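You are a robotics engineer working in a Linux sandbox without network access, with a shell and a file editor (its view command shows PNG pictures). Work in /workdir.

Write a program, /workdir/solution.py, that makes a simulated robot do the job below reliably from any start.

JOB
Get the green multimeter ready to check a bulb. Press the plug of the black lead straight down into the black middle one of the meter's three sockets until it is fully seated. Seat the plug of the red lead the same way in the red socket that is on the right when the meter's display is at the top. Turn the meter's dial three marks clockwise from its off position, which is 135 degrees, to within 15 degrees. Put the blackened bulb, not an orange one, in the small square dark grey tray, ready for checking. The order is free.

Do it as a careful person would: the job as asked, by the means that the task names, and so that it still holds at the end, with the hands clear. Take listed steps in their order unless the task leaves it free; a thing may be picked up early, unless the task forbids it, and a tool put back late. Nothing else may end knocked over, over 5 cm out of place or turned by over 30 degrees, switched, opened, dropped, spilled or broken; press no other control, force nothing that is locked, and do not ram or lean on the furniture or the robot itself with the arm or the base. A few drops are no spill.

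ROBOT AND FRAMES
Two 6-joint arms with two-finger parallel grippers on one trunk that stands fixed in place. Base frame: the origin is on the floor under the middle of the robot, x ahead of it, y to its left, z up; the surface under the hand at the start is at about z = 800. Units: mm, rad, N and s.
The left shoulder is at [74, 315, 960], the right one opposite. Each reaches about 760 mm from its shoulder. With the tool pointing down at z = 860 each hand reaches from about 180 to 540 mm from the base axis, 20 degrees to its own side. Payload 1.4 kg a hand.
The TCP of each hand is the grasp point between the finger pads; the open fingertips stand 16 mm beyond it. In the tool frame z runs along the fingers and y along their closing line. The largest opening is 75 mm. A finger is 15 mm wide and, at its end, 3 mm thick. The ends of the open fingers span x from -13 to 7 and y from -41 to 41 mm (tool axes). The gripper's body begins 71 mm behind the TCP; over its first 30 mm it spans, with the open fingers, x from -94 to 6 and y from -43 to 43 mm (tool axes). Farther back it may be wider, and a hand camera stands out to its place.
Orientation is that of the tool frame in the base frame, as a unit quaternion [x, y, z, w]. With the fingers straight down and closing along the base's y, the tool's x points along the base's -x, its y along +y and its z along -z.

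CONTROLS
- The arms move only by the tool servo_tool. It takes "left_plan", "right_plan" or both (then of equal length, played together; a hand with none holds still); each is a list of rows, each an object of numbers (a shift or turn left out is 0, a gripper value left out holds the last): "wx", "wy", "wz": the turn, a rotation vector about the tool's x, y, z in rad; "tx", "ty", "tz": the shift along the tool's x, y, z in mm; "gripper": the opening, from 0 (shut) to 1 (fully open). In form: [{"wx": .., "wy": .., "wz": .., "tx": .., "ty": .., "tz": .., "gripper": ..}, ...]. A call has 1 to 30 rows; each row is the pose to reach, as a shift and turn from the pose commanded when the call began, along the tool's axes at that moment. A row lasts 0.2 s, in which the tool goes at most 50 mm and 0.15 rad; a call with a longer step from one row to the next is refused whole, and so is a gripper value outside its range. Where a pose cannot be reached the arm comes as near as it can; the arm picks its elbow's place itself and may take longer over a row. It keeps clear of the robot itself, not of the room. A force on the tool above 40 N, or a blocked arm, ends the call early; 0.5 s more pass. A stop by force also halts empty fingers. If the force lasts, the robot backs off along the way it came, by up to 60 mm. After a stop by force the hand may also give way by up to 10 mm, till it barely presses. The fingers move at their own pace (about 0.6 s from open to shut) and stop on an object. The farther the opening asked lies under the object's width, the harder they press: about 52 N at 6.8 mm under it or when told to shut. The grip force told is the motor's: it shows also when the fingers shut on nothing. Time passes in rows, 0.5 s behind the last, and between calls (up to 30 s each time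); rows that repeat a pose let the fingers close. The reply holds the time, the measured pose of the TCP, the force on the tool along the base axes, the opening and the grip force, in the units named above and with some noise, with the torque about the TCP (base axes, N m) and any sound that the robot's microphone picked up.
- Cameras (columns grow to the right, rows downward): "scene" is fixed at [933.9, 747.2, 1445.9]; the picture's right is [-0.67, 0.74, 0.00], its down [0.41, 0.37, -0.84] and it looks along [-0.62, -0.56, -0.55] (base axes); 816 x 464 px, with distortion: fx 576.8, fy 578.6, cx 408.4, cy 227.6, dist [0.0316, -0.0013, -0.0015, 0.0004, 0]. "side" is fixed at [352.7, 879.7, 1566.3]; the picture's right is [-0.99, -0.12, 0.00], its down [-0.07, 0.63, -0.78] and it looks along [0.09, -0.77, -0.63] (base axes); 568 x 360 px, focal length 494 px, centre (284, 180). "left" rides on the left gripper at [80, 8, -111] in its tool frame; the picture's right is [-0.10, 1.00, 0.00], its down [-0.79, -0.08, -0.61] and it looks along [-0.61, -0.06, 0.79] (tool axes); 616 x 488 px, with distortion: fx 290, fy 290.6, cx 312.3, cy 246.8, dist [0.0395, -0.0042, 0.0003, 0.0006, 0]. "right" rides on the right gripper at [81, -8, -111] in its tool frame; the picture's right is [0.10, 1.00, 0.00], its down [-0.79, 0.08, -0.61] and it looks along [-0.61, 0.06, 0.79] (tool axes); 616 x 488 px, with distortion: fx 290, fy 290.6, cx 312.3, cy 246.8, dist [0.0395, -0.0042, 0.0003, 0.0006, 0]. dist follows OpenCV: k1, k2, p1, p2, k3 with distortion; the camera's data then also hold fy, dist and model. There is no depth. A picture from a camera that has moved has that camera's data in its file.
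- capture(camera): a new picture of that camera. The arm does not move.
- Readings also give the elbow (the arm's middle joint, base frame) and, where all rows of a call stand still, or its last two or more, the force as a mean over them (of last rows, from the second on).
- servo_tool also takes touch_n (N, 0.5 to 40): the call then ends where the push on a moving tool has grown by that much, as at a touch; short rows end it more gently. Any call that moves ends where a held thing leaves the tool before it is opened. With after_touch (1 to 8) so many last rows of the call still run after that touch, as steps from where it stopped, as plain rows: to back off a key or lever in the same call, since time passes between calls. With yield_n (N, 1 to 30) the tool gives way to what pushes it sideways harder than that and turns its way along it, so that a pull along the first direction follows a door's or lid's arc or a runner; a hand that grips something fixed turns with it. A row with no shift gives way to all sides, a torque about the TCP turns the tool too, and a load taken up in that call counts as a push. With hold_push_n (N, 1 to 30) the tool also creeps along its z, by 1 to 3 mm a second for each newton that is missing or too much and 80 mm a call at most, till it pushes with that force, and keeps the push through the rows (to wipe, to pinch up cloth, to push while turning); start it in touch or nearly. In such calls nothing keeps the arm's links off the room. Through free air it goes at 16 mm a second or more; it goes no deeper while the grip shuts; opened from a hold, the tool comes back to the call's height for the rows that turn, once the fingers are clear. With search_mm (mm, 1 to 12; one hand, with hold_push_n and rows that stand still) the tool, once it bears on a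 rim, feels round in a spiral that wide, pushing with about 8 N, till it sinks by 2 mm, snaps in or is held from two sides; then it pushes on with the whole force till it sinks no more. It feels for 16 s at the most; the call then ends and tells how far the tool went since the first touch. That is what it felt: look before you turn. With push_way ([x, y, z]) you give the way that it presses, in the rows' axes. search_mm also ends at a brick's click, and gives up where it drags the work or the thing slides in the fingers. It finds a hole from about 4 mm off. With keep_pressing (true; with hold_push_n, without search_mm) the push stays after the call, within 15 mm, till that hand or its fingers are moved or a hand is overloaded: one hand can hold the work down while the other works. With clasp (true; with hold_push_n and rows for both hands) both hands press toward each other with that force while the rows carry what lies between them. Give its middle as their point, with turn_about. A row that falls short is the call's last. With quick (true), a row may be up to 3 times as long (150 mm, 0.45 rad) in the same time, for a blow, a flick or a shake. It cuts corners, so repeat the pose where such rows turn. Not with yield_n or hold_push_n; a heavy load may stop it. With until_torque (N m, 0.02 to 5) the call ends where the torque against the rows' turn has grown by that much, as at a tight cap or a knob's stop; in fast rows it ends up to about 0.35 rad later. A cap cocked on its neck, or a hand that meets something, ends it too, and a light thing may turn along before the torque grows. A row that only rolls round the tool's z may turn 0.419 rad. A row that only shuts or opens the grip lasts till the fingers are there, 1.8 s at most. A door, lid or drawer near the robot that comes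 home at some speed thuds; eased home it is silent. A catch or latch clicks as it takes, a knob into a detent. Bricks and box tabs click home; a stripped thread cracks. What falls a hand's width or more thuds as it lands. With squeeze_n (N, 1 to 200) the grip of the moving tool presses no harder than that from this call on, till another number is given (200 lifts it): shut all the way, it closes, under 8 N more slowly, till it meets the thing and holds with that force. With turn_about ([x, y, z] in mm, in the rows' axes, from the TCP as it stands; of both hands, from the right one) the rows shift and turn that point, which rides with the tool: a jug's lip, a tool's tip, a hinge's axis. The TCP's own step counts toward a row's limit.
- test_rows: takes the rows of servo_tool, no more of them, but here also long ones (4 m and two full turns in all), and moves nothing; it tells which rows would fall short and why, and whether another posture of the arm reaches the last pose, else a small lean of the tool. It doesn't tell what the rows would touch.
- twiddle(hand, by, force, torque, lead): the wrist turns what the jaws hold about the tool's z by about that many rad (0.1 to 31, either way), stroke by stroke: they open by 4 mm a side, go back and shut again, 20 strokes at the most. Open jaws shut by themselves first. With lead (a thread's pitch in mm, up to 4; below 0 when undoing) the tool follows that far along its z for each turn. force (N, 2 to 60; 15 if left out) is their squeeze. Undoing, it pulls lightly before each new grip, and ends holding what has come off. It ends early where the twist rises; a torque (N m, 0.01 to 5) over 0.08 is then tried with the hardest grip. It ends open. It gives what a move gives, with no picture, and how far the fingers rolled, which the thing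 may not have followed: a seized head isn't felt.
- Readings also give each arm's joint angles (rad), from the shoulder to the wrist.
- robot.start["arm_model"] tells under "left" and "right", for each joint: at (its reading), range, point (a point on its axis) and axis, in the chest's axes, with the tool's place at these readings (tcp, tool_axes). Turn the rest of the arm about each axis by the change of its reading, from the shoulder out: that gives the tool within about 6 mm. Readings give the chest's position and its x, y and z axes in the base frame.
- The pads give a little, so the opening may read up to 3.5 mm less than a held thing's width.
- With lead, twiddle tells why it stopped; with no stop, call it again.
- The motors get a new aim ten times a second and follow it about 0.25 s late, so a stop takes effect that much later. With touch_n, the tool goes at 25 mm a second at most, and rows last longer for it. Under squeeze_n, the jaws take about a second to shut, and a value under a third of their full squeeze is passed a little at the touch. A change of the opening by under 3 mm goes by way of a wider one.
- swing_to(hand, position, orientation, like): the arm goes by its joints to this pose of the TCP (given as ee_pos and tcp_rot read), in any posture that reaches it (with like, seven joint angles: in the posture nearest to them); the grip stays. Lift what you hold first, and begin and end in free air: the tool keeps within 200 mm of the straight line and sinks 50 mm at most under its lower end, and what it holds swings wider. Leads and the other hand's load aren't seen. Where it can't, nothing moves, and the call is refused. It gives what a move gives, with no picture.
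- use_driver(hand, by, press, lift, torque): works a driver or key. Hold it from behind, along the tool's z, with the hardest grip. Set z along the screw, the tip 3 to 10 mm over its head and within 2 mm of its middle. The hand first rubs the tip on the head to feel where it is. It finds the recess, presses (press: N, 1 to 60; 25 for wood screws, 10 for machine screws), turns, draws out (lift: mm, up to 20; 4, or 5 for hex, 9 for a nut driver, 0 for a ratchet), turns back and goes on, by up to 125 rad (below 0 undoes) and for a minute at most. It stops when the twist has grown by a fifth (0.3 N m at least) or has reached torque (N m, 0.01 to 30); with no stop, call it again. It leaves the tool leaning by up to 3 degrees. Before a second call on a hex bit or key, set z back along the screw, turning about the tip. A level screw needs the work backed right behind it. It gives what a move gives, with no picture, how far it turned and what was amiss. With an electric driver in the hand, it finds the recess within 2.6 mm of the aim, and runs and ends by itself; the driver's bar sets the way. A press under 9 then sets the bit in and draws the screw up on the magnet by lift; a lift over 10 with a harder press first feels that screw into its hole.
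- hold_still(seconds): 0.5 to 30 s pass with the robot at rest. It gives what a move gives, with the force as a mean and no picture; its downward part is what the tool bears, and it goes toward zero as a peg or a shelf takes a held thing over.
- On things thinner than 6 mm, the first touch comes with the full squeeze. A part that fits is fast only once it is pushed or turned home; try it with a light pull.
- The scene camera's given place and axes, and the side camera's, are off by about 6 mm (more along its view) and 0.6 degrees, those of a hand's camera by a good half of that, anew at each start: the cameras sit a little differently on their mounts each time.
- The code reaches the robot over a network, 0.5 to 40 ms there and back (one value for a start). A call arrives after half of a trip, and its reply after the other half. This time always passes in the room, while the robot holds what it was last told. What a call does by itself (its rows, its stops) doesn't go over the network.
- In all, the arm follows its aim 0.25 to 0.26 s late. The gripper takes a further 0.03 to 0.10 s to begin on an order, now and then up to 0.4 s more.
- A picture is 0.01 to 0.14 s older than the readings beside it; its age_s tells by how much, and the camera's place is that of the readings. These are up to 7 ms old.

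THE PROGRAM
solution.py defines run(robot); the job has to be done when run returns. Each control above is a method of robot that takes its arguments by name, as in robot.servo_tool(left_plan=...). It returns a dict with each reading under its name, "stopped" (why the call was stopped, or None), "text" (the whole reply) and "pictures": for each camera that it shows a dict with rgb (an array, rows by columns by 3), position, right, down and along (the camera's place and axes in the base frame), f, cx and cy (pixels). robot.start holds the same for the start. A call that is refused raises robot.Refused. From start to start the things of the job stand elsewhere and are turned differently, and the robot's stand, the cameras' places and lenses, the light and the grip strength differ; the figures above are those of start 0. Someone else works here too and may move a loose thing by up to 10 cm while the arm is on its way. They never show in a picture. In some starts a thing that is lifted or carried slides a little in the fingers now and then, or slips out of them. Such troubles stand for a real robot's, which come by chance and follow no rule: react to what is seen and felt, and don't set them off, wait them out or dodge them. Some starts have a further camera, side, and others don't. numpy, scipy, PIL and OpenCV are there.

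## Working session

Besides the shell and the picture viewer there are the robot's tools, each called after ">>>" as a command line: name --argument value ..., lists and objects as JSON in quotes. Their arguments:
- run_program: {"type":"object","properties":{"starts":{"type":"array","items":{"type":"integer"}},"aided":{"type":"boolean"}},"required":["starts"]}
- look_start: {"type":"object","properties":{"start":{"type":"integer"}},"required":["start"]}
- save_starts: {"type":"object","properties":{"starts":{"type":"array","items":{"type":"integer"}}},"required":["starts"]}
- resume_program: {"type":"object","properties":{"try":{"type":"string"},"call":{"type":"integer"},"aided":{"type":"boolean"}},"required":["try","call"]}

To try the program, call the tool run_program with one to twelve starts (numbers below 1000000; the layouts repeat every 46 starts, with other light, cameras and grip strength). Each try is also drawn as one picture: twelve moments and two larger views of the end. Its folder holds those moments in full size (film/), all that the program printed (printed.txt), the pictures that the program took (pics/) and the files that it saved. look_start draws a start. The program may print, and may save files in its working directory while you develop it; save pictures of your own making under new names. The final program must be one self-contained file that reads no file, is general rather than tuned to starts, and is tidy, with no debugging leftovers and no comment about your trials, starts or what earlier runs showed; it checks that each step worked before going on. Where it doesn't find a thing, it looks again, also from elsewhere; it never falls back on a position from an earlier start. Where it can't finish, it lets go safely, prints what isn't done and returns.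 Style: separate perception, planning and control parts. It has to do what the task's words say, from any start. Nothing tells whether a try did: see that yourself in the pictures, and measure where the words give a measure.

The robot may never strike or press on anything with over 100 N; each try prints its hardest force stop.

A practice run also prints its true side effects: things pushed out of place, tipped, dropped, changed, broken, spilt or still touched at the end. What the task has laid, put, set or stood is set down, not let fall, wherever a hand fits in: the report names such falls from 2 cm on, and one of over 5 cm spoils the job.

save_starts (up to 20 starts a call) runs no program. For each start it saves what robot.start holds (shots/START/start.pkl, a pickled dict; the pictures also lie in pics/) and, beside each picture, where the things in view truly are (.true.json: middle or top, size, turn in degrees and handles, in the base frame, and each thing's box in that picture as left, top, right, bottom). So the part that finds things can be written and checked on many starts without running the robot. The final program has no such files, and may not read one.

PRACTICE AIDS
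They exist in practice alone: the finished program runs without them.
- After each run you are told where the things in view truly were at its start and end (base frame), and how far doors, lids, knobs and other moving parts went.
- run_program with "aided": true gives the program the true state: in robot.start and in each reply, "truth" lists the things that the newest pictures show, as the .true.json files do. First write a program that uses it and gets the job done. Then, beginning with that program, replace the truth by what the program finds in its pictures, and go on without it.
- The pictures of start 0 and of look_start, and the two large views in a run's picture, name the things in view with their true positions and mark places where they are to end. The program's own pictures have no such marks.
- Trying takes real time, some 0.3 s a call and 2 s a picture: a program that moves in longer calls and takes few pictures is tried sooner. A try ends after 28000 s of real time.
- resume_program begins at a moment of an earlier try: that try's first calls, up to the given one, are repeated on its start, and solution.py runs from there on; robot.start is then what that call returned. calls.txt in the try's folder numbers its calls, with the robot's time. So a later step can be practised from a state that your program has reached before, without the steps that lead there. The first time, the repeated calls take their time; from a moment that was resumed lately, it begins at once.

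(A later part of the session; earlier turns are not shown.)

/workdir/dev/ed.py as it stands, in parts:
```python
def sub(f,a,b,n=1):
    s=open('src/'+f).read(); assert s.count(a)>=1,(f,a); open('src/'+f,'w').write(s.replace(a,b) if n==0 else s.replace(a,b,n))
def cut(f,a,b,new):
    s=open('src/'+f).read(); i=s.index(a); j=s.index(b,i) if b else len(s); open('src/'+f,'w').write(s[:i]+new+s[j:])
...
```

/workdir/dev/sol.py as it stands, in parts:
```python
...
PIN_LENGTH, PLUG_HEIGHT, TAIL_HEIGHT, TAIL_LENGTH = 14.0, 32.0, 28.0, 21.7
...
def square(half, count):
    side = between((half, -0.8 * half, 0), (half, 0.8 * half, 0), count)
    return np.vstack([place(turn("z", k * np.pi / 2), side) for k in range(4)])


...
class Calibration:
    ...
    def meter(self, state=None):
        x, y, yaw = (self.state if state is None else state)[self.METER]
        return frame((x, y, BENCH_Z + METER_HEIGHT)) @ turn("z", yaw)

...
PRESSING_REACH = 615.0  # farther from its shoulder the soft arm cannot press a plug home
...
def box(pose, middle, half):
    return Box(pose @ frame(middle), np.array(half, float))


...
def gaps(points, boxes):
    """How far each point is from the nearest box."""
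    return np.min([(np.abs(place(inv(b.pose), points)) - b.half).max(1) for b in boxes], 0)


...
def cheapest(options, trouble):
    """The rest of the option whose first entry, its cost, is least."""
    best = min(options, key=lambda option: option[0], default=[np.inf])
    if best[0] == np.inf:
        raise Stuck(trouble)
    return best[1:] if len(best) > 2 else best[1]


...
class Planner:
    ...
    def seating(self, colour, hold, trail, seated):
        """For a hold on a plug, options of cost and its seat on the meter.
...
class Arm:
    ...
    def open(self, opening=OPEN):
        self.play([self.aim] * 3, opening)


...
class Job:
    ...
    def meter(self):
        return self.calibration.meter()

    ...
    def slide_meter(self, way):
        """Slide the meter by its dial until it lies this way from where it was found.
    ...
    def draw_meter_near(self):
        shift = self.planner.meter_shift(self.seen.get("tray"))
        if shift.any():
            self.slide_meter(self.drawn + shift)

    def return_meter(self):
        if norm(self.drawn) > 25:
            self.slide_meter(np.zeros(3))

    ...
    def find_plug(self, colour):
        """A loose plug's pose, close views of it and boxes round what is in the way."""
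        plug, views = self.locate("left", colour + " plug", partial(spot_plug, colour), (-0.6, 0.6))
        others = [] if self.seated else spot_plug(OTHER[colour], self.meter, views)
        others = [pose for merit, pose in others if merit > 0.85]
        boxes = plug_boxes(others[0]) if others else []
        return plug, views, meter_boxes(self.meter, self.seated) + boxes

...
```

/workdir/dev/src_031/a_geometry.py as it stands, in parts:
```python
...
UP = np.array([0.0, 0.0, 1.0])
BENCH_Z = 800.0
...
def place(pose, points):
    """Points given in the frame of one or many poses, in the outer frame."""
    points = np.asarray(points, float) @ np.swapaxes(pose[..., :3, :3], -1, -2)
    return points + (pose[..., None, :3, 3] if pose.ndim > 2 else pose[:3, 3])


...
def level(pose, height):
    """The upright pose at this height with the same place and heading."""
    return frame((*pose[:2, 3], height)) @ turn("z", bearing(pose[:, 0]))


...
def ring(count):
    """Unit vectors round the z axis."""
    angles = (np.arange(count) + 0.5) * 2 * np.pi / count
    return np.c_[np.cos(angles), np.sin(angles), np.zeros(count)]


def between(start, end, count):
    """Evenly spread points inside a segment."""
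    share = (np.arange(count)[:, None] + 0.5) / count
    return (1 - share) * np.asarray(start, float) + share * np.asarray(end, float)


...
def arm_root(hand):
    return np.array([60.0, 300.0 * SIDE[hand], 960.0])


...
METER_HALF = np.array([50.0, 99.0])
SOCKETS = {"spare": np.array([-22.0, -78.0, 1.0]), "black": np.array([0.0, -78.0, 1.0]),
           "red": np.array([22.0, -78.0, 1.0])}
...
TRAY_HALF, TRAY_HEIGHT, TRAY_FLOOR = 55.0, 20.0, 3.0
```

```bash
cd /workdir/dev; wc -l src/*.py; cat src/g_job.py
```

```text
  217 src/a_geometry.py
  222 src/b_view.py
  420 src/c_things.py
  111 src/d_calibration.py
  335 src/e_planning.py
  160 src/f_control.py
  497 src/g_job.py
 1962 total


# ======================================================================================
# The job
# ======================================================================================

class Job:
    # Places that a hand's camera is aimed at, one after another, to search the bench.
    SURVEY = {"left": [(480, 260), (620, 300), (400, 130), (600, 130), (450, 420)],
              "right": [(540, -140), (400, -230), (600, -280), (380, -50), (620, -20)]}

    def __init__(self, robot):
        self.calibration = Calibration()
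        readings = dict(robot.start)
        self.arms = {hand: Arm(robot, hand, self.calibration, readings) for hand in SIDE}
        self.eyes = Eyes(robot, self.arms, self.calibration)
        self.planner = Planner(self.calibration)
        self.seen, self.first_seen = {}, {}  # the things' poses
        self.dial = None  # its angle, if that was read since it was last turned
        self.seated = self.eyes.seated.values()
        self.held = {}  # what each hand holds
        self.drawn, self.turned = np.zeros(3), 0.0  # how the robot has moved the meter
        self.mounted = set()

    @property
    def meter(self):
        return self.calibration.meter()

    # --- Looking ---------------------------------------------------------------------

    def park(self, hand):
        arm = self.arms[hand]
        if norm(arm.pose[:3, 3] - park_pose(hand)[:3, 3]) > 30:
            arm.rise(TRAVEL_Z + 25)
            arm.travel(park_pose(hand), opening=OPEN)

    def clear_hands(self):
        for hand in SIDE:
            self.park(hand)

    def look_at(self, hand, target, swing=0.0, distance=210.0):
        """Clear the bench of the other arm and aim this hand's camera at a point."""
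        arm = self.arms[hand]
        self.park(OTHER[hand])
        arm.travel(self.planner.viewpoint(hand, target, swing, distance))
        if hand not in self.mounted and arm.opening > 70 and self.eyes.learn_mount(hand):
            self.mounted.add(hand)
        return self.eyes.look(hand)

    def survey(self, hand):
        """Views of the bench: the fixed cameras' first, then the hand's from several places."""
        yield from self.eyes.overviews()
        for x, y in self.SURVEY[hand]:
            yield self.look_at(hand, np.array([x, y, BENCH_Z]), distance=270)[0]

    def sight_meter(self, hand, swing=0.0):
        """A close view of the meter; it is searched for if it is not where it was."""
        if any(self.calibration.trusted.values()):
            view, seen = self.look_at(hand, place(self.meter, DIAL), swing, 190)
            if seen is not None:
                return view
        for overview in self.survey(hand):
            pose, score = spot_meter(overview)
            if score > 0.25:
                self.calibration.doubt_meter(12, pose)
                view, seen = self.look_at(hand, place(self.meter, DIAL), swing)
                if seen is not None:
                    return view
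        raise Setback("the meter was not found")

    def locate(self, hand, name, spot, swings=(0,), distance=210.0):
        """A thing's pose and the close views that show it; spot rates what some views show.

        A poor likeness will only do once the whole bench has been searched."""
        def ranked(views):
            return sorted(((merit, pose) for merit, pose in spot(self.meter, views)
                           if norm(pose[:3, 3] - arm_root(hand)) < REACH), key=lambda c: -c[0])

        def leads():
            if name in self.seen:
                yield self.seen[name]
            for view in self.survey(hand):
                yield from (pose for merit, pose in ranked([view])[:3] if merit > 0.55)

        visited, best = [], (0, None, None)
        for lead in leads():
            while all(norm(lead[:2, 3] - point[:2]) > 45 for point in visited):
                visited.append(np.r_[lead[:2, 3], BENCH_Z + 15])
                views = [self.look_at(hand, visited[-1], swing, distance)[0] for swing in swings]
                for merit, lead in reversed(ranked(views)):  # the best comes last: the next lead
                    if merit > best[0] and norm(lead[:2, 3] - visited[-1][:2]) <= 45:
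                        best = merit, lead, views
            if best[0] > max(0.8, 0.87 - 0.02 * len(visited)):
                break
        if best[0] < 0.65:
            raise Stuck(f"the {name} was not found")
        self.seen[name] = best[1]
        self.first_seen.setdefault(name, best[1])
        return best[1:]

    # --- The dial --------------------------------------------------------------------

    def dial_angle(self, hand):
        """The dial's angle; if a lead has since come to lie on its pointer, the last one read."""
        for swing in (0, 0.6, -0.6):
            angle = read_dial(self.sight_meter(hand, swing), self.meter)
            if angle is not None:
                self.dial = angle
                break
        if self.dial is None:
            raise Setback("the dial's pointer was not seen")
        return self.dial

    def set_dial(self):
        hand = "left"
        for stroke in range(8):
            angle = self.dial_angle(hand)
            if abs(angle - DIAL_GOAL) < 7 * DEG:
                return
            if stroke == 0:
                self.draw_meter_near()
            marks = abs(DIAL_GOAL - angle) / DIAL_MARK
            angles = np.linspace(angle, DIAL_GOAL, max(2, round(3 * marks) + 1))
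            self.dial = None
            try:
                hand = self.stroke_dial([self.meter] * len(angles), angles, -3 * UP, hand)
            except Stuck:
                self.slide_meter(self.drawn - 30 * unit(from_shoulder("left", self.meter)))
        raise Setback("the dial does not stay at its mark")

    def slide_meter(self, way):
        """Slide the meter by its dial until it lies this way from where it was found.

        On the way it is turned back, no faster than the dial's detent will bear."""
        hand, angle = "left", self.dial_angle("left")
        for _ in range(5):
            before, rest = self.meter, way - self.drawn
            if norm(rest) < 15:
                return
            steps = np.linspace(0, rest, 2 + int(norm(rest) / 10))
            rate = np.clip(-self.turned / norm(rest), -0.003, 0.003)
            meters = [frame(step) @ before @ turn("z", rate * norm(step)) for step in steps]
            hand = self.stroke_dial(meters, [angle] * len(meters), 2 * UP + unit(rest), hand)
            angle = self.dial_angle(hand)
            self.drawn += (self.meter - before)[:3, 3]
            self.turned += bearing((inv(before) @ self.meter)[:, 0])
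        raise Setback("the meter does not slide")

    def draw_meter_near(self):
        shift = self.planner.meter_shift(self.seen.get("tray"))
        if shift.any():
            self.slide_meter(self.drawn + shift)

    def return_meter(self):
        if norm(self.drawn) > 25:
            self.slide_meter(np.zeros(3))

    def stroke_dial(self, meters, angles, force, looking):
        """Take the dial's bar through these places of the meter and angles; gives the hand used."""
        hand, opening, poses = self.planner.dial_stroke(meters, angles, self.seated)
        arm = self.arms[hand]
        poses, slide = inv(self.meter) @ poses, inv(self.meter) @ meters[len(poses) - 1]
        if hand != looking:
            self.sight_meter(hand)
        before = self.meter
        arm.travel(self.meter @ poses[0], opening=opening)
        for height, tolerance in ((14, 3), (0.5, 1.5)):
            if self.eyes.look(hand)[1] is None or norm((self.meter - before)[:3, 3]) > 10:
                break
            arm.settle(raised(self.meter @ poses[0], height), tolerance)
        else:
            if abs(arm.grip(30) - (opening - 20)) < 5:
                poses = self.meter @ poses @ inv(self.meter @ poses[0]) @ arm.pose
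                aims = [arm.aim] + [arm.bearing_on(pose, 12 * UP, force) for pose in poses]
                arm.play([aim for pair in zip(aims, aims[1:]) for aim in np.linspace(*pair, 4)[1:]])
                arm.press(frame(arm.pose[:3, 3], poses[-1, :3, :3]), 12 * UP, 0)
                self.calibration.move_meter(slide[:3, 3])
            arm.open(opening)
        arm.rise()
        arm.open()
        return hand

    # --- Holding things ----------------------------------------------------------------

    def holds(self, arm):
        return arm.hand in self.held and arm.opening > 0.6 * self.held[arm.hand].width

    def check_hold(self, arm):
        if not self.holds(arm):
            raise Setback(f"the {self.held[arm.hand].name} slipped out of the fingers")

    def carry(self, arm, goal, straight=False):
        went = arm.move(goal, 10 if straight else 15, straight)
        self.seen[self.held[arm.hand].name] = arm.pose @ self.held[arm.hand].pose
        self.check_hold(arm)
        if not went and norm((arm.pose - goal)[:3, 3]) > 25:
            raise Setback(f"the {arm.hand} hand was held up")

    def carry_over(self, arm, goal, height):
        """Lift what the hand holds to this height and carry it to above a pose of the hand."""
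        point = self.held[arm.hand].point
        for pose, straight in ((arm.pose, True), (goal, False)):
            self.carry(arm, raised(pose, max(0, height - place(pose, point)[2])), straight)

    def release(self, arm):
        self.held.pop(arm.hand, None)
        if arm.opening < 30:
            arm.open(max(19, arm.opening + 9))
        arm.rise()
        arm.open()

    def let_go(self):
        """Put back what a hand still holds where it took it, and clear both hands."""
        for arm in self.arms.values():
            if self.holds(arm):
                held = self.held[arm.hand]
                goal = held.home @ inv(held.pose)
                with suppress(Setback):
                    if norm((goal - arm.pose)[:2, 3]) > 15:
                        self.carry_over(arm, goal, TRAVEL_Z)
                    self.seen[held.name] = held.home
                    arm.settle(raised(goal, 6), 3)
                    arm.press(raised(goal, -2), held.point, 1)
            self.release(arm)

    # --- The plugs -------------------------------------------------------------------

    def find_plug(self, colour):
        """A loose plug's pose, close views of it and boxes round what is in the way."""
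        plug, views = self.locate("left", colour + " plug", partial(spot_plug, colour), (-0.6, 0.6))
        others = [] if self.seated else spot_plug(OTHER[colour], self.meter, views)
        others = [pose for merit, pose in others if merit > 0.85]
        boxes = plug_boxes(others[0]) if others else []
        return plug, views, meter_boxes(self.meter, self.seated) + boxes

    def close_in(self, colour, plug, hold, opening):
        """Bring the open fingers round a plug, looking on the way; gives its pose as last seen."""
        arm, spread = self.arms["left"], doubt(3, (0.03, 0.03, 0.08))
        arm.travel(plug @ hold, opening=opening)
        for least, height in ((0.5, 25), (0.4, 0), (0.25, None)):
            view, _ = self.eyes.look("left")
            fit, merit = follow_plug(view, colour, plug, spread + doubt(1.5, 0.02))
            if merit < least:
                raise Setback(f"the {colour} plug is no longer where it was")
            plug, spread = fit.pose, fit.spread
            if height is not None or norm((plug @ hold - arm.pose)[:3, 3]) > 2.5:
                arm.settle(raised(plug @ hold, height or 0), 3 if height else 1.5)
        return plug

    def pinch(self, take, widths, name):
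        """Set the open fingertips down on the bench and shut them on something thin."""
        arm = self.arms["left"]
        arm.press(raised(take, -3), 15 * UP, 2, wobble=1.5)
        if not widths[0] < arm.grip(30) < widths[1]:
            raise Setback(f"the fingers missed the {name}")
        arm.press(arm.pose, 15 * UP, 0)

    def draw_out(self, colour):
        """Lift a plug that cannot be seen or taken by its lead, and lay it on the open bench."""
        arm, name = self.arms["left"], colour + " plug"
        plug, home = self.seen[name], self.first_seen[name]
        target = np.average([plug[:2, 3], home[:2, 3], LEADS_FROM], 0, weights=(2, 1, 1))
        view, _ = self.look_at("left", np.r_[target, BENCH_Z])
        take, lay = self.planner.lead_pull(spot_lead(view, colour), plug, home,
                                           meter_boxes(self.meter, self.seated))
        arm.travel(take, opening=40)
        arm.settle(raised(take, 4), 3)
        self.pinch(take, (1, 6), colour + " lead")
        arm.rise(LEAD_Z)
        arm.move(raised(lay, LEAD_Z - lay[2, 3]), 15)
        arm.settle(lay, 4)
        self.release(arm)
        self.seen[name] = lay

    def stand_up(self, colour, plug, boxes):
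        """Take a fallen plug by its tail and stand it on its pin, loose between the fingers."""
        arm, name = self.arms["left"], colour + " plug"
        take, hold, stand = self.planner.righting(plug, self.first_seen[name], boxes)
        plug = self.close_in(colour, plug, inv(plug) @ raised(plug @ take, 4), 24)
        self.pinch(plug @ take, (3.5, 10), name)
        held = self.held["left"] = Held(name, plug @ take @ inv(hold), arm)
        goal = stand @ inv(held.pose)
        for pose in (arm.pose, goal):
            self.carry(arm, raised(pose, TRAVEL_Z + 10 - pose[2, 3]), True)
        arm.settle(raised(goal, 6), 3)
        arm.settle(raised(goal, -1), tries=1)
        del self.held["left"]
        self.seen[name] = level(stand, BENCH_Z)
        arm.settle(self.seen[name] @ loose_hold(hold), 4, stride=15, opening=17)
        return self.seen[name]

    def slide_to_barrel(self, colour, plug, hold):
        """Slide the loose fingers along a plug's tail into a hold; gives its pose as last seen."""
        arm, spread = self.arms["left"], doubt(3, (0.15, 0.08, 0.12))
        for short in (12, 0, None):
            view, _ = self.eyes.look("left")
            fit, merit = follow_plug(view, colour, plug, spread)
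            plug = fit.pose if merit > 0.4 else plug
            if merit > 0.7:  # from where it was clearly seen, it can only rock between the fingers
                spread = doubt((1, 2, 0.7), (0.15, 0.03, 0.06))
            if short is not None:
                upright = arm.pose @ squared(inv(arm.pose) @ plug)
                arm.settle(upright @ frame((short, 0, 0)) @ hold, 3 if short else 1.5)
        return plug

    def grip_plug(self, colour, least):
        """Grip a plug by its barrel, having first stood it up if it lies badly."""
        arm = self.arms["left"]
        plug, views, boxes = self.find_plug(colour)
        tail = tail_heading(views, colour, plug)
        try:
            hold, trail = self.planner.plug_grasp(colour, plug, tail, self.seated, boxes)
        except Stuck:
            plug = self.stand_up(colour, plug, boxes)
            tail += wrap(bearing(plug[:, 0]) - tail)
            hold, trail = self.planner.plug_grasp(colour, plug, tail, self.seated, boxes,
                                                  heading_of(arm.pose))
            plug = self.slide_to_barrel(colour, plug, hold)
        else:
            plug = self.close_in(colour, plug, hold, 36)
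        if 7.8 < arm.grip(200) < 10:
            held = self.held["left"] = HeldPlug(colour, plug, arm, trail)
            for lift in (0, 25):  # lifted, it shows above what may have hidden it
                self.carry(arm, raised(arm.pose, lift), True)
                view, _ = self.eyes.look("left", learn=False)
                held.has_slid(view, arm.pose)
                if held.likeness(view, arm.pose) > least:
                    return held
        raise Setback(f"the fingers got no good hold on the {colour} plug")

    def take_plug(self, colour):
        """Try for a good hold on a plug, asking a little less of its likeness each time."""
        for least in (0.45, 0.42, 0.38):
            try:
                return self.grip_plug(colour, least)
            except Setback as setback:
                self.let_go()
                if isinstance(setback, Stuck) and colour + " plug" in self.first_seen:
                    self.draw_out(colour)
        return self.grip_plug(colour, 0.3)

    def over_seat(self, held, seat, height):
        """The tool's pose with the pin's tip this high over the mouth of its socket."""
        return raised(self.meter @ seat, SEATED_DEPTH + height) @ inv(held.pose)

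    def pin_place(self, held, seat):
        """Where the pin's tip is, from the mouth of its socket; the loaded arm reads too low."""
        arm = self.arms["left"]
        meter = self.eyes.look("left", learn=False)[1]
        meter = inv(raised(arm.pose, 1)) @ self.meter if meter is None else meter
        return place(inv(meter @ seat), held.point) - SEATED_DEPTH * UP

    def as_expected(self, held):
        """Look whether the meter and the plug in the fingers are where they were."""
        arm, before = self.arms["left"], self.meter
        self.check_hold(arm)
        view, seen = self.eyes.look("left")
        slid = held.has_slid(view, arm.pose)
        if seen is None:
            self.sight_meter("left")
        return seen is not None and not slid and norm((self.meter - before)[:3, 3]) < 10

    def bring_plug(self, held):
        """Carry the plug over its socket; gives its seat on the meter."""
        arm = self.arms["left"]
        for _ in range(5):
            seats = self.planner.seating(held.colour, inv(held.pose), held.trail, self.seated)
            seat = cheapest(seats, f"the {held.colour} socket is out of reach")
            goal = self.over_seat(held, seat, 30)
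            self.carry_over(arm, goal, LEAD_Z if norm((goal - arm.pose)[:2, 3]) > 60 else CARRY_Z)
            self.carry(arm, goal, True)
            if self.as_expected(held):
                arm.settle(self.over_seat(held, seat, 12), 3)
                if self.as_expected(held):
                    return seat
        raise Setback(f"the {held.name} could not be brought over its socket")

    def insert(self, held, seat):
        """Set the pin down where the hole most likely is until it sinks in, and push it home.

        Gives False if the plug or the meter has shifted meanwhile."""
        arm = self.arms["left"]
        search = HoleSearch(place(inv(held.pose), self.eyes.mounts["left"][:3, 3]) - PLUG_HEAD)
        for _ in range(14):
            arm.settle(self.over_seat(held, seat, search.face + 6), 1.5)
            if not self.as_expected(held):
                return False
            arm.land(held.point, place(self.meter @ seat, search.aim() + SEATED_DEPTH * UP))
            arm.press(raised(arm.pose, -3), held.point, 5, wobble=3)
            tip = self.pin_place(held, seat)
            self.check_hold(arm)
            hole = seat @ frame(tip * [0.8, 0.8, 0])
            if search.sunk(tip) and self.push_home(held, hole, search.face):
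                return True
            search.missed(tip)
            arm.press(arm.pose, held.point, 0)
            arm.move(raised(arm.pose, search.face + 6 - tip[2]), 3, True)
        raise Setback(f"the {held.name} did not find its socket")

    def push_home(self, held, seat, face):
        """Press ever harder until the plug snaps in; gives whether it is seated."""
        arm, goal = self.arms["left"], self.over_seat(held, seat, -SEATED_DEPTH - 1)
        snapped = arm.heard("snap")
        for force in (12, 15, 18, 22, 26, 30):
            arm.press(goal, held.point, force, wobble=2 * (force > 12))
            snapped_before, snapped = snapped, snapped or arm.heard("snap")
            depth = face - self.pin_place(held, seat)[2]
            if snapped_before or not snapped and not 4.5 < depth < SEATED_DEPTH + 4:
                break
        arm.press(arm.pose, held.point, 1)
        return snapped and depth > 8

    def seat_plug(self, colour):
        if colour in self.eyes.seated:
            return
        self.sight_meter("left")
        self.draw_meter_near()
        held = self.take_plug(colour)
        for _ in range(5):
            seat = self.bring_plug(held)
            if self.insert(held, seat):
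                self.eyes.seated[colour] = seat
                return self.release(self.arms["left"])
        raise Setback(f"the {colour} plug did not go into its socket")

    # --- The bulb --------------------------------------------------------------------

    def find_tray(self):
        return self.locate("right", "tray", spot_tray, distance=260)

    def take_bulb(self, tray):
        arm, name = self.arms["right"], "blackened bulb"
        bulb, views = self.locate("right", name, spot_bulb)
        hold = self.planner.bulb_grasp(bulb, tray, views[0])
        bulb = level(bulb, bulb[2, 3])
        arm.travel(bulb @ hold, opening=39)
        for height in (45, 22):
            arm.settle(raised(bulb @ hold, height), 3)
            view, _ = self.eyes.look("right")
            near = [(-merit, pose) for merit, pose in spot_bulb(self.meter, [view])
                    if merit > 0.3 and norm((pose - bulb)[:3, 3]) < 15]
            bulb[:2, 3] = cheapest(near, f"the {name} is no longer where it was")[:2, 3]
        arm.settle(bulb @ hold, 2)
        if norm((arm.pose - bulb @ hold)[:2, 3]) > 5 or not 22.5 < arm.grip(15) < 27:
            raise Setback(f"the fingers missed the {name}")
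        self.held["right"] = Held(name, bulb, arm)
        return self.held["right"]

    def lay_bulb(self, held, tray):
        """Carry the bulb low over the bench and set it down in the tray."""
        arm = self.arms["right"]
        for _ in range(3):
            goal = cheapest(self.planner.bulb_placings(inv(held.pose), tray),
                            "the tray is out of reach")
            way = between(arm.pose[:3, 3], goal[:3, 3], 10)
            free = gaps(way, meter_boxes(self.meter)).min() > 45
            self.carry_over(arm, goal, BENCH_Z + (55 if free else 85))
            if tray_shows(self.eyes.look("right")[0], tray):
                arm.settle(raised(goal, 6), 3)
                self.check_hold(arm)
                arm.press(raised(goal, -2), held.point, 2)
                return self.release(arm)
            tray, _ = self.find_tray()
        raise Setback("the tray is not where it was")

    def tray_bulb(self):
        if not self.calibration.trusted["right"]:
            self.sight_meter("right")
        for _ in range(3):
            tray, views = self.find_tray()
            if bulb_in(views[0], tray):
                return
            self.lay_bulb(self.take_bulb(tray), tray)
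        raise Setback("the bulb does not show in the tray")


def run(robot):
    job = Job(robot)
    bulb = "the blackened bulb is not in the tray", job.tray_bulb
    dial = "the dial is not set", job.set_dial
    plugs = [(f"the {colour} plug is not seated", partial(job.seat_plug, colour))
             for colour in ("red", "black")]
    meter = "the meter is not back in its place", job.return_meter
    hands = "the hands are not clear", job.clear_hands
    undone = {}
    for lack, step in (hands, bulb, dial, *plugs, *plugs, meter, dial, meter, bulb, hands):
        for _ in range(4):
            try:
                step()
                undone.pop(lack, None)
                break
            except (Setback, robot.Refused) as setback:
                undone[lack] = setback
                with suppress(robot.Refused):
                    job.let_go()
    for lack, setback in undone.items():
        print(f"Not done: {lack} ({setback}).")
```

```bash
cd /workdir/dev; cat src/e_planning.py
```

```text
# ======================================================================================
# Planning
# ======================================================================================

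TRAVEL_Z = 905.0  # with the TCP this high the hand clears everything on the bench
CARRY_Z = 868.0  # with its pin this high a carried plug does
LEAD_Z = 935.0  # and from this height its lead hangs clear of what lies near
PRESSING_REACH = 615.0  # farther from its shoulder the soft arm cannot press a plug home
LEADS_FROM = np.array([WORK_AREA[1, 0], 250.0])  # the leads come from the far left of the bench
Box = namedtuple("Box", "pose half")


def box(pose, middle, half):
    return Box(pose @ frame(middle), np.array(half, float))


def plug_boxes(plug):
    return [box(plug, (0, 0, PLUG_HEIGHT / 2), (4.6, 4.6, PLUG_HEIGHT / 2)),
            box(plug, (14, 0, TAIL_HEIGHT), (14, 3, 3.5))]


def meter_boxes(meter, seated=()):
    """First the sweep of the dial's bar, then its disc, the case, the buttons, the seated plugs."""
    return [box(meter, DIAL, (19, 19, 14)), box(meter, DIAL, (19, 19, 4.5)),
            box(meter, (0, 0, -19), (*METER_HALF, 20)), box(meter, (0, 26.5, 0), (34, 7, 6)),
            *(part for plug in seated for part in plug_boxes(meter @ plug))]


def tray_boxes(tray):
    return [box(tray @ turn("z", k * np.pi / 2), (TRAY_HALF - 2, 0, 0),
                (2, TRAY_HALF, TRAY_HEIGHT / 2)) for k in range(4)]


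@cache
def hand_points(hand, opening):
    """Points all over a hand, in the tool frame."""
    lines = [np.linspace(a, b, 7) for part in hand_parts(hand, opening)
             for a, b in combinations(part, 2)]
    return np.unique(np.vstack(lines).round(1), axis=0)


def gaps(points, boxes):
    """How far each point is from the nearest box."""
    return np.min([(np.abs(place(inv(b.pose), points)) - b.half).max(1) for b in boxes], 0)


def fingertip_pose(point, heading, lean):
    """The tool pose that puts the lowest part of the fingertips at this point."""
    lowest = np.array([np.clip(1 + 12 * lean, -5, 6.8), 0, 15])
    pose = tool_pose(point, heading, lean) @ frame(-lowest)
    return raised(pose, point[2] - place(pose, FINGER)[:, 2].min())


def plug_hold(heading, lean):
    """The tool's pose in a plug's frame for a hold on its barrel."""
    return fingertip_pose(18.5 * UP, heading, lean)


def tail_hold(plug, cant, lean, heading):
    """The tool's pose in a lying plug's frame for a hold from above on its tail."""
    along = 17 - 2.5 * np.cos(heading) + 6 * abs(np.sin(heading))  # clear of the barrel
    spot = frame(place(plug, (along, 0, TAIL_HEIGHT))) @ turn("z", bearing(plug[:, 0]) + heading)
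    return inv(plug) @ spot @ turn("x", cant) @ fingertip_pose(-2.5 * UP, 0, lean)


def loose_hold(hold):
    """From a hold on a standing plug, the tool's pose with the fingers upright round its tail."""
    root, cant = TAIL_HEIGHT * UP, np.arctan2(hold[1, 2], -hold[2, 2])
    upright = frame(root + [8, 0, 0]) @ turn("x", -cant) @ frame(-root) @ hold
    return raised(upright, PIN_LENGTH - place(upright, FINGER)[:, 2].min())


def globe_hold(heading, lean, cant):
    """The tool's pose in a bulb's frame for a hold on its globe, canted to one side."""
    return turn("z", heading) @ turn("x", cant) @ fingertip_pose((8 * abs(cant) - 8) * UP, 0, lean)


def park_pose(hand):
    return tool_pose((290, 390 * SIDE[hand], 960), 0.35 * SIDE[hand], 0.2)


def cheapest(options, trouble):
    """The rest of the option whose first entry, its cost, is least."""
    best = min(options, key=lambda option: option[0], default=[np.inf])
    if best[0] == np.inf:
        raise Stuck(trouble)
    return best[1:] if len(best) > 2 else best[1]


class HoleSearch:
    """Weighs where a socket's hole is, from where a pin was set down round its expected place."""

    SPOTS = np.moveaxis(np.mgrid[-10:10.1:0.25, -5:5.1:0.25], 0, -1)
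    TOUCH = -1.0  # the height at which a pin reads when it stands on the meter's face

    def __init__(self, to_camera):
        self.slope = to_camera[2] / to_camera[0]
        self.offsets = self.SPOTS - [2.3 * (to_camera[0] > 0), 0]  # behind its lead it seems nearer
        self.aims, self.tips = [], []

    @property
    def face(self):
        return np.percentile([tip[2] for tip in self.tips], 70) if self.tips else self.TOUCH

    def sunk(self, tip):
        return self.face - tip[2] > 2.4 and not self.astray(tip)

    def astray(self, tip):
        """Whether the pin has skidded far off, or gone down beside the meter."""
        return (abs(tip) > [*self.SPOTS[-1, -1] + 3, SEATED_DEPTH + 2]).any()

    def missed(self, tip):
        """Take note of where the pin stood after the last aim."""
        if self.astray(tip):
            self.aims.pop()
        else:
            self.tips.append(tip)

    def aim(self):
        """Where to set the pin down next, allowing for how it strayed the last times."""
        odds = (1 + ((self.offsets / [3.5, 1.8])**2).sum(-1))**-2.5
        if self.tips:  # a pin that reads too high or low was misjudged along the sight line
            surprise = self.offsets[..., 0] * self.slope - (self.face - self.TOUCH)
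            odds *= 0.03 + np.exp(-0.5 * (surprise / 1.0)**2)
        for tip in self.tips:
            near = np.exp(-(norm(self.SPOTS - tip[:2], axis=-1) / 1.4)**4)
            odds *= 1 + near * (3 if self.sunk(tip) else -0.9)
        best = self.SPOTS.reshape(-1, 2)[cv2.GaussianBlur(odds, (0, 0), 3).argmax()]
        strays = [tip[:2] - aim for aim, tip in zip(self.aims, self.tips)][-4:]
        self.aims.append(best - sum(strays) / (len(strays) + 0.7))
        return np.r_[self.aims[-1], self.face]


class Planner:
    """Chooses poses that an arm reaches with room to spare and that touch nothing."""

    def __init__(self, calibration):
        self.calibration = calibration

    def slack(self, hand, pose):
        """How far the joints are from their limits at this pose."""
        joints = self.calibration.joints(hand, pose)
        return np.minimum(joints - JOINT_LOW, JOINT_HIGH - joints).min()

    def cost(self, hand, pose, opening, boxes, lift=12.0):
        """How awkward it is to come down into a pose; infinite where that cannot be done."""
        slack = min(self.slack(hand, pose), self.slack(hand, raised(pose, lift)))
        if slack < 0.04:
            return np.inf
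        points = hand_points(hand, opening)
        placed = place(pose, points)
        room = np.minimum(gaps(placed, boxes), placed[:, 2] - BENCH_Z + 4)
        room = (room - 0.035 * norm(points, axis=1)).min()
        return np.inf if room < 0 else 0.15 / slack + 2 / (1 + room)

    def viewpoint(self, hand, target, swing, distance):
        """A pose high over the bench from which the hand's camera has the target in sight."""
        spot = camera_mount(hand)[:3, 3] + distance * np.array([-0.27, 0, 0.96])
        outward = bearing(target - arm_root(hand))
        options = []
        for lean, share, back in product(range(-5, 51, 5), (1, 0.5, 0), range(0, 451, 30)):
            pose = tool_pose(target, outward + share * swing, lean * DEG) @ frame(-spot)
            pose[:3, 3] -= back * turn("z", outward)[:3, 0]
            pose[2, 3] = max(pose[2, 3], TRAVEL_Z - 10)
            if self.slack(hand, pose) > 0.1:
                options.append((abs(lean - 5) + 25 * (1 - share) + back / 2, pose))
        return cheapest(options, "no place to look from")

    def dial_stroke(self, meters, angles, seated):
        """The hand, its opening and its poses that take the dial's bar through these places of
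        the meter and these angles, as far as one hold allows."""
        options = []
        for hand, quarter, lean in product(SIDE, range(4), range(0, 51, 5)):
            opening = 60 if quarter % 2 else 28  # across the bar's ends, or its sides
            poses = [meter @ fingertip_pose(DIAL + 7 * UP, quarter * np.pi / 2 - angle, lean * DEG)
                     for meter, angle in zip(meters, angles)]
            costs = list(takewhile(np.isfinite, (
                self.cost(hand, pose, opening, meter_boxes(meter, seated)[1:])
                for meter, pose in zip(meters, poses))))
            count = len(costs) if len(costs) == len(poses) else (len(costs) - 1) // 3 * 3 + 1
            if count > 1:
                options.append((max(costs[:count]) + lean / 30 + 1.5 * (quarter % 2) - 0.4 * count,
                                hand, opening, np.array(poses[:count])))
        return cheapest(options, "the dial is out of reach")

    def meter_shift(self, tray):
        """How the meter must be moved for the left hand to be able to press the plugs home."""
        meter = self.calibration.meter()
        sockets = place(meter, [SOCKETS["black"], SOCKETS["red"]]) - arm_root("left")
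        if norm(sockets[:, :2], axis=1).max() < PRESSING_REACH:
            return np.zeros(3)
        rim = place(meter, square(1, 9) * [*METER_HALF, 0] - 28 * UP)
        options = []
        for shift in (length * way for length in range(20, 221, 5) for way in ring(36)):
            if norm((sockets + shift)[:, :2], axis=1).max() < PRESSING_REACH - 20:
                room = np.inf if tray is None else gaps(rim + shift, [box(tray, 0, TRAY_HALF)])
                options.append((norm(shift) + 2 * max(0, 10 - np.min(room)), shift))
        return cheapest(options, "the meter is out of reach")

    def seating(self, colour, hold, trail, seated):
        """For a hold on a plug, options of cost and its seat on the meter.

        trail is the tail's heading less the hand's. The lead should run straight back to
        where it comes from: wound round, it would fall across the sockets."""
        meter = self.calibration.meter()
        socket = place(meter, SOCKETS[colour] * [1, 1, 0] - SEATED_DEPTH * UP)
        other = place(meter, SOCKETS["red" if colour == "black" else "black"])
        taken = [part for plug in seated for part in plug_boxes(meter @ plug)]
        outward = bearing(socket - arm_root("left"))
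        for swing in np.arange(-110, 111, 10) * DEG:
            yaw = outward + swing - heading_of(hold)
            plug = frame(socket) @ turn("z", yaw)
            toward_other = abs(wrap(yaw - bearing(other - socket)))
            tail = place(plug, between((5, 0, TAIL_HEIGHT), (30, 0, TAIL_HEIGHT), 6))
            if toward_other > 40 * DEG and (not taken or gaps(tail, taken).min() > 5):
                wound = outward + swing + trail - bearing(LEADS_FROM - socket[:2])
                cost = self.cost("left", plug @ hold, 17, meter_boxes(meter, seated), 20)
                blocking = (2 * ramp(toward_other, 100 * DEG, 40 * DEG)
                            + (0 if taken else 20) * ramp(toward_other, 70 * DEG, 40 * DEG))
                stretched = 25 * ramp(self.calibration.joints("left", plug @ hold)[2], 1.0, 0.4)**2
                yield (cost + 0.3 * swing**2 + 0.5 * wound**2 + blocking + stretched,
                       inv(meter) @ plug)

    def plug_grasp(self, colour, plug, tail, seated, boxes, facing=None):
        """The hold and trail that are best both for taking a standing plug and for seating it.

        The closing fingers turn a plug whose tail lies askew between them. Fingers that are
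        round the tail already must keep their heading: facing."""
        outward = bearing(plug[:3, 3] - arm_root("left"))
        options = []
        leans = np.arange(5, 53, 4) * DEG if plug[2, 2] > np.cos(40 * DEG) else ()
        for trail, lean in product(np.arange(-2, 3) * np.pi, leans):
            skews = [skew for skew in np.arange(-60, 61, 10) * DEG
                     if abs(tail + skew - trail - outward) < JOINT_HIGH[5]
                     and (facing is None or skew == 0 and np.cos(tail - trail - facing) > 0)]
            seats = self.seating(colour, plug_hold(-trail, lean), trail, seated) if skews else ()
            later = min((seat[0] for seat in seats), default=np.inf)
            for skew in skews if later < np.inf else ():
                hold = plug_hold(skew - trail, lean)
                cost = (8 * skew**2 + 40 * skew**4 + 0.5 * abs(trail) + 3 * (lean - 25 * DEG)**2
                        + 10 * ramp(lean, 37 * DEG, 53 * DEG)**2)
                options.append((later + cost + self.cost("left", plug @ hold, 36, boxes),
                                hold, trail))
        return cheapest(options, f"there is no way to grip the {colour} plug")

    def bench_spot_cost(self, spot, home):
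        """How awkward it is to work at a spot on the bench; home is where a plug once stood."""
        bench_edge = min(home[0, 3], self.calibration.meter()[0, 3]) - 30  # or nearer still
        cost = norm(spot - home[:3, 3]) / 200 + 3 * ramp(norm(spot - arm_root("left")), 560, 720)
        return cost if spot[0] > bench_edge else np.inf

    def standings(self, plug, home, boxes):
        """Options of cost and a pose on the bench in which a fallen plug is upright, or nearly so.

        From where it lies, or from within reach of where it once stood, it is swung round a point
        along its lead and drawn away from there: bent, the lead would throw it over again."""
        roll = np.arctan2(plug[2, 1], plug[2, 2])
        rests = {0.0} | {roll - np.clip(roll, -most * DEG, most * DEG) for most in (60, 72)}
        swings = np.arange(-90, 91, 15) * DEG
        outward = from_shoulder("left", home)
        bases = plug, frame(min(0, 520 - norm(outward)) * unit(outward)) @ home
        for base, pull, swing, rest in product(bases, range(0, 121, 40), swings, rests):
            heading = bearing(2 * base[:3, 0] + np.cross(base[:3, 1], UP))
            anchor = frame(place(base, PLUG_HEAD)) @ turn("z", heading) @ frame((100, 0, 0))
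            stand = anchor @ turn("z", swing) @ frame((-100 - pull, 0, 0)) @ turn("x", rest)
            soles = place(stand, PLUG_FEET[:, :3])[:, 2] - PLUG_FEET[:, 3]
            stand = raised(stand, BENCH_Z - soles.min())
            if gaps(place(stand, between((-10, 0, 0), (pull + 40, 0, 0), 8)), boxes).min() > 20:
                cost = pull / 100 + swing**2 + 5 * abs(rest)
                yield cost + self.bench_spot_cost(stand[:3, 3], home), stand @ frame(-PLUG_HEAD)

    def righting(self, plug, home, boxes):
        """For a plug that lies badly: how to take it, the hold once shut, where to stand it."""
        grips = [(0, partial(plug_hold, lean=lean * DEG)) for lean in range(-30, 61, 15)]
        if abs(plug[2, 1]) > 0.6 or plug[2, 2] < -0.5:
            grips = [((lean / 20)**2 + 2 * abs(cant), partial(tail_hold, plug, cant, lean * DEG))
                     for cant in (-0.2, 0, 0.2) for lean in range(0, 46, 15)]
        stands, options = list(self.standings(plug, home, boxes)), []
        for (cost, grip), end in product(grips, (0, np.pi)):
            taking, skew = min((self.cost("left", plug @ grip(end + skew), 24, boxes) + 4 * skew**2,
                                skew) for skew in np.arange(-45, 46, 15) * DEG)
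            take, hold = grip(end + skew), grip(end)
            for later, stand in stands if taking < np.inf else ():
                later += self.cost("left", stand @ hold, 19, boxes, 30)
                if later < np.inf:
                    loose = level(stand, BENCH_Z) @ loose_hold(hold)
                    later += min(5, self.cost("left", loose, 19, boxes))
                    options.append((cost + taking + later, take, hold, stand))
        return cheapest(options, "no way to stand a plug up")

    def lead_pull(self, pieces, plug, home, boxes):
        """The tool's poses to take a lead near its plug and to lay it down on the open bench."""
        options = []
        for (merit, piece), end, skew, lean in product(pieces, (0, np.pi), (-0.6, 0, 0.6),
                                                       (0, 0.25, 0.5, 0.7)):
            if merit > 0.6:
                take = level(piece, BENCH_Z) @ fingertip_pose(np.zeros(3), end + skew, lean)
                cost = self.cost("left", take, 40, boxes) + 3 * lean + 2 * abs(skew) - 5 * merit
                options.append((cost + norm((piece - plug)[:2, 3]) / 25, take))
        take, options = cheapest(options, "a plug cannot be taken, nor can its lead"), []
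        for distance, way, swing in product(range(0, 241, 40), ring(12), (-0.8, 0, 0.8)):
            spot = np.r_[home[:2, 3], BENCH_Z + 12] + distance * way
            lay = fingertip_pose(spot, heading_of(take) + swing, 0.2)
            options.append((self.cost("left", lay, 20, boxes) + self.bench_spot_cost(spot, home)
                            + swing**2 + 5 * ramp(gaps([spot], boxes)[0], 120, 30), lay))
        return take, cheapest(options, "there is no room to lay a lead down")

    def bulb_placings(self, hold, tray):
        """Options of cost and the tool's pose with the bulb lying in the tray."""
        boxes = meter_boxes(self.calibration.meter()) + tray_boxes(tray)
        middle = level(tray, BENCH_Z + TRAY_FLOOR + GLOBE_RADIUS)
        for yaw in np.arange(0, 360, 15) * DEG:
            bulb = middle @ turn("z", yaw) @ frame(-BULB_MIDDLE)
            swing = wrap(heading_of(bulb @ hold) - bearing(tray[:3, 3] - arm_root("right")))
            yield self.cost("right", bulb @ hold, 33, boxes, 35) + 0.2 * swing**2, bulb @ hold

    def bulb_grasp(self, bulb, tray, view):
        """The tool's pose in the frame of the levelled bulb, for a hold on its globe."""
        bulb = level(bulb, bulb[2, 3])
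        boxes = meter_boxes(self.calibration.meter()) + tray_boxes(tray)
        options = []
        for angles in product((0, 180), range(-45, 46, 15), range(0, 41, 8), range(-20, 21, 10)):
            end, skew, lean, cant = np.radians(angles)
            hold = globe_hold(end + skew, lean, cant)
            cost = self.cost("right", bulb @ hold, 39, boxes + [box(bulb, (25, 0, -4), (9, 7, 7))])
            if cost < np.inf:
                points = place(bulb @ hold, hand_points("right", 39))
                low = view.pixels(points[points[:, 2] < BENCH_Z + 42])
                cost += 30 * sample(view.blurred("black", 2), low).mean()
                options.append((cost + 3 * skew**2 + 2 * lean + 8 * cant**2, hold))
        options.sort(key=lambda option: option[0])
        return cheapest(((cost + min(c for c, _ in self.bulb_placings(hold, tray)), hold)
                         for cost, hold in options[:40]), "no way to take the bulb to the tray")
```

```bash
cd /workdir/dev; cat pr.py; cat ed.py; cat go.sh build.sh
```

```text
from pl import *
import copy
def sample(k):
    rng=np.random.default_rng(k); S=list(L)
    while 1:
        o=dict(L[rng.choice(S)]); p=L[rng.choice(S)]
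        o['meter']=frame(np.r_[rng.uniform(-25,25,2),0])@o['meter']@turn('z',rng.uniform(-.6,.6))
        d=np.r_[rng.uniform(-40,40,2),0]; ok=True
        for c in('red','black'):
            a=rng.uniform(-.6,.6); T=frame(d+np.r_[rng.uniform(-20,20,2),0])@p[c][0]
            T=frame(T[:3,3])@turn('z',a)@frame(-T[:3,3])@T; o[c]=T,p[c][1]+a
            ok&=gaps(place(T,between((0,0,20),(40,0,20),5)),meter_boxes(o['meter'])).min()>20
        if ok and norm((o['red'][0]-o['black'][0])[:2,3])>40: return o
def one(k):
    o=sample(k)
    try: r=plan(o)
    except Exception as e: r='EXC '+repr(e)
    f=lambda T:f"({T[0,3]:.0f},{T[1,3]:.0f},{bearing(T[:,0])/DEG:.0f})"
    return f"{k} m{f(o['meter'])} r{f(o['red'][0])} b{f(o['black'][0])} {r}"
if __name__=='__main__':
    for r in Pool().map(one,range(int(sys.argv[1]),int(sys.argv[2]))): print(r)
def sub(f,a,b,n=1):
    s=open('src/'+f).read(); assert s.count(a)>=1,(f,a); open('src/'+f,'w').write(s.replace(a,b) if n==0 else s.replace(a,b,n))
def cut(f,a,b,new):
    s=open('src/'+f).read(); i=s.index(a); j=s.index(b,i) if b else len(s); open('src/'+f,'w').write(s[:i]+new+s[j:])
A,B,C,D,E,F,G='a_geometry.py b_view.py c_things.py d_calibration.py e_planning.py f_control.py g_job.py'.split()
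cd /workdir/dev; sh build.sh; cat sol.py $1 rec.py > ../solution.py; python -m pyflakes ../solution.py 2>/dev/null | grep -v "imported but" ; python -c "import ast;ast.parse(open('../solution.py').read())"
cd /workdir/dev; cat src/*.py > sol.py
```

```bash
cd /workdir/dev; cat pl.py; grep -n "SOCKETS" src/*.py | head -20; grep -n "^OTHER" src/*.py
```

```text
from sol import *
import pickle,sys
from multiprocessing import Pool
L=pickle.load(open('lays.pkl','rb'))
def plan(o):
    C=Calibration(); C.doubt_meter(1,o['meter']); P=Planner(C); sh=P.meter_shift(None); C.doubt_meter(1,frame(sh)@o['meter']); m=C.meter()
    seated=[]; out=[]
    for c in('red','black'):
        plug,tail=o[c]; boxes=meter_boxes(m,seated)+(plug_boxes(o['black'][0]) if c=='red' else [])
        try: hold,trail=P.plug_grasp(c,plug,tail,seated,boxes)
        except Stuck:
            try: take,h,stand=P.righting(plug,plug,boxes)
            except Stuck: out.append(c[0]+' STUCK'); continue
            plug=level(stand,800); tail+=wrap(bearing(plug[:,0])-tail); out.append(f'moved {norm((plug-o[c][0])[:2,3]):.0f}')
            try: hold,trail=P.plug_grasp(c,plug,tail,seated,boxes,heading_of(plug@h))
            except Stuck: out.append(c[0]+' STUCK2'); continue
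        cost,seat=min(P.seating(c,plug_hold(-trail,np.arccos(-hold[2,2])),trail,seated),key=lambda x:x[0]); seated.append(seat)
        tool=m@seat@plug_hold(-trail,np.arccos(-hold[2,2])); q=C.joints('left',tool); so=(m@seat)[:3,3]; ow=bearing(so-arm_root('left')); sw=wrap(heading_of(tool)-ow)
        out.append(f"{c[0]} l{np.arccos(-hold[2,2])/DEG:.0f} k{wrap(heading_of(hold)+trail)/DEG:.0f} t{trail/DEG:.0f} s{sw/DEG:.0f} w{(ow+sw+trail-bearing(LEADS_FROM-so[:2]))/DEG:.0f} e{q[2]:.2f} c{cost:.0f}")
    return ' | '.join(out)
if __name__=='__main__':
    S=[int(a) for a in sys.argv[1:]] or list(L)
    for s,r in zip(S,Pool().map(plan,[L[s] for s in S])): print(s,r)
src/a_geometry.py:202:SOCKETS = {"spare": np.array([-22.0, -78.0, 1.0]), "black": np.array([0.0, -78.0, 1.0]),
src/c_things.py:52:    ("red", 0.20, np.vstack([SOCKETS[name] + 4 * ring(6) for name in ("spare", "red")])),
src/c_things.py:79:        add(SOCKETS[name] + 5.75 * ring(16), ring(16), -0.3, 0.8, "red")
src/e_planning.py:191:        sockets = place(meter, [SOCKETS["black"], SOCKETS["red"]]) - arm_root("left")
src/e_planning.py:208:        socket = place(meter, SOCKETS[colour] * [1, 1, 0] - SEATED_DEPTH * UP)
src/e_planning.py:209:        other = place(meter, SOCKETS["red" if colour == "black" else "black"])
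src/a_geometry.py:109:OTHER = {"left": "right", "right": "left", "red": "black", "black": "red"}
```

```bash
cd /workdir/dev; cat > e1.py <<'EOF'
from ed import *
cut(E,'    def meter_shift(self, tray):','    def seating(','''    def socket_reach(self, shift=0):
        """How far the left hand must reach to the sockets once the meter is shifted."""
        sockets = place(self.calibration.meter(), [SOCKETS["black"], SOCKETS["red"]]) + shift
        return norm((sockets - arm_root("left"))[:, :2], axis=1).max()

    def meter_shift(self, trays, plugs):
        """How the meter must be moved for the left hand to be able to press the plugs home."""
        rim = place(self.calibration.meter(), square(1, 9) * [*METER_HALF, 0] - 28 * UP)
        spared = [(2, box(tray, 0, TRAY_HALF + 10)) for tray in trays]
        spared += [(4, box(level(plug, BENCH_Z), (12, 0, 0), (40, 28, 60))) for plug in plugs]
        options = []
        for shift in (length * way for length in range(20, 221, 5) for way in ring(36)):
            if self.socket_reach(shift) < PRESSING_REACH - 20:
                swept = np.vstack([rim + step for step in between(0 * shift, shift, 8)])
                crowding = sum(weight * max(0, -gaps(swept, [room]).min())
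                               for weight, room in spared)
                options.append((norm(shift) + crowding, shift))
        return cheapest(options, "the meter is out of reach")

''')
cut(G,'    def draw_meter_near(self):','    def return_meter(','''    def draw_meter_near(self):
        if self.planner.socket_reach() > PRESSING_REACH:
            trays, plugs = [self.seen["tray"]] if "tray" in self.seen else [], []
            for colour in (colour for colour in COLOURS if colour not in self.eyes.seated):
                with suppress(Stuck):
                    plugs.append(self.find_plug(colour)[0])
            self.slide_meter(self.drawn + self.planner.meter_shift(trays, plugs))

''')
sub(G,'''             for colour in ("red", "black")]''','''             for colour in COLOURS]''')
EOF
python e1.py; grep -n "COLOURS\|def between" -A2 src/*.py | head -40; sed -n 195,217p src/a_geometry.py
```

```text
src/a_geometry.py:101:def between(start, end, count):
src/a_geometry.py-102-    """Evenly spread points inside a segment."""
src/a_geometry.py-103-    share = (np.arange(count)[:, None] + 0.5) / count
--
src/g_job.py:152:            for colour in (colour for colour in COLOURS if colour not in self.eyes.seated):
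src/g_job.py-153-                with suppress(Stuck):
src/g_job.py-154-                    plugs.append(self.find_plug(colour)[0])
--
src/g_job.py:485:             for colour in COLOURS]
src/g_job.py-486-    meter = "the meter is not back in its place", job.return_meter
src/g_job.py-487-    hands = "the hands are not clear", job.clear_hands
                    box_corners((-80, -36, -200), (-8, 36, -101)),
                    place(camera_mount(hand), box_corners((-14, -14, -16), (14, 14, 2)))]


# The meter: origin in the middle of its face, y toward the display, z up.
METER_HEIGHT = 38.0
METER_HALF = np.array([50.0, 99.0])
SOCKETS = {"spare": np.array([-22.0, -78.0, 1.0]), "black": np.array([0.0, -78.0, 1.0]),
           "red": np.array([22.0, -78.0, 1.0])}
BUTTONS = [np.array([x, 26.5, 3.0]) for x in (-25.5, -8.5, 8.5, 25.5)]
DIAL = np.array([0.0, -16.9, 0.0])
DIAL_MARK = 45 * DEG
DIAL_GOAL = 3 * DIAL_MARK

# A plug: origin at the tip of its pin, z up its barrel, x along the tail that takes the lead.
PIN_LENGTH, PLUG_HEIGHT, TAIL_HEIGHT, TAIL_LENGTH = 14.0, 32.0, 28.0, 21.7
PIN_RADIUS, BARREL_RADIUS, TAIL_RADII, CHAMFER = 1.8, 4.85, (4.0, 2.5), 0.2
SEATED_DEPTH = 13.8  # of the pin's tip under the meter's face
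LEAD_RADIUS = 1.6

# The bulb: origin in the middle of its globe, x toward its cap. The tray: origin in its middle.
GLOBE_RADIUS, BULB_MIDDLE = 12.5, np.array([10.5, 0.0, 0.0])
TRAY_HALF, TRAY_HEIGHT, TRAY_FLOOR = 55.0, 20.0, 3.0
```

```bash
cd /workdir/dev; cat > e1.py <<'EOF'
from ed import *
sub(E,"for step in between(0 * shift, shift, 8)])","for step in np.linspace(0, shift, 9)[1:]])")
sub(A,"PIN_LENGTH, PLUG_HEIGHT, TAIL_HEIGHT",'COLOURS = "red", "black"  # in the order of seating\nPIN_LENGTH, PLUG_HEIGHT, TAIL_HEIGHT')
cut(G,'    def draw_meter_near(self):','    def return_meter(','''    def draw_meter_near(self):
        """Slide a meter that lies too far off toward the left arm, past the tray and the plugs."""
        if self.planner.socket_reach() < PRESSING_REACH:
            return
        trays, plugs = [self.seen["tray"]] if "tray" in self.seen else [], []
        for colour in COLOURS:
            if colour not in self.eyes.seated:
                with suppress(Stuck):
                    plugs.append(self.find_plug(colour)[0])
        self.slide_meter(self.drawn + self.planner.meter_shift(trays, plugs))

''')
s=open('pl.py').read()
s=s.replace("sh=P.meter_shift(None);","sh=P.meter_shift([],[o['red'][0],o['black'][0]]) if P.socket_reach()>PRESSING_REACH else np.zeros(3);")
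s=s.replace("seated=[]; out=[]","seated=[]; out=[f'sh{sh[:2].round()}'] if sh.any() else []")
open('pl.py','w').write(s)
EOF
python e1.py; sh build.sh; python pl.py 10 14 32; time python pr.py 0 300 > pr.txt; grep -c STUCK pr.txt; grep STUCK pr.txt | cut -c1-220; grep -c "sh\[" pr.txt; grep EXC pr.txt | head
```

```text
10 sh[-97.  26.] | r l37 k0 t0 s30 w-34 e0.94 c1 | b l37 k0 t0 s10 w-60 e1.01 c2
14 sh[-39.  10.] | r l37 k0 t-180 s30 w-229 e0.97 c9 | b l37 k0 t0 s20 w-63 e0.96 c2
32 sh[-32.  32.] | r l37 k0 t0 s20 w-43 e1.03 c1 | b l37 k0 t0 s10 w-59 e1.02 c2
1
18 m(573,34,58) r(437,98,86) b(417,178,-21) sh[-63.  17.] | r STUCK | b l37 k0 t0 s-10 w-89 e1.03 c2
39
real	1m42.217s
user	3m19.734s
sys	0m0.117s
```

```bash
cd /workdir/dev; sh go.sh none.py; cp -r src src_033
```

```text
(no output)
```

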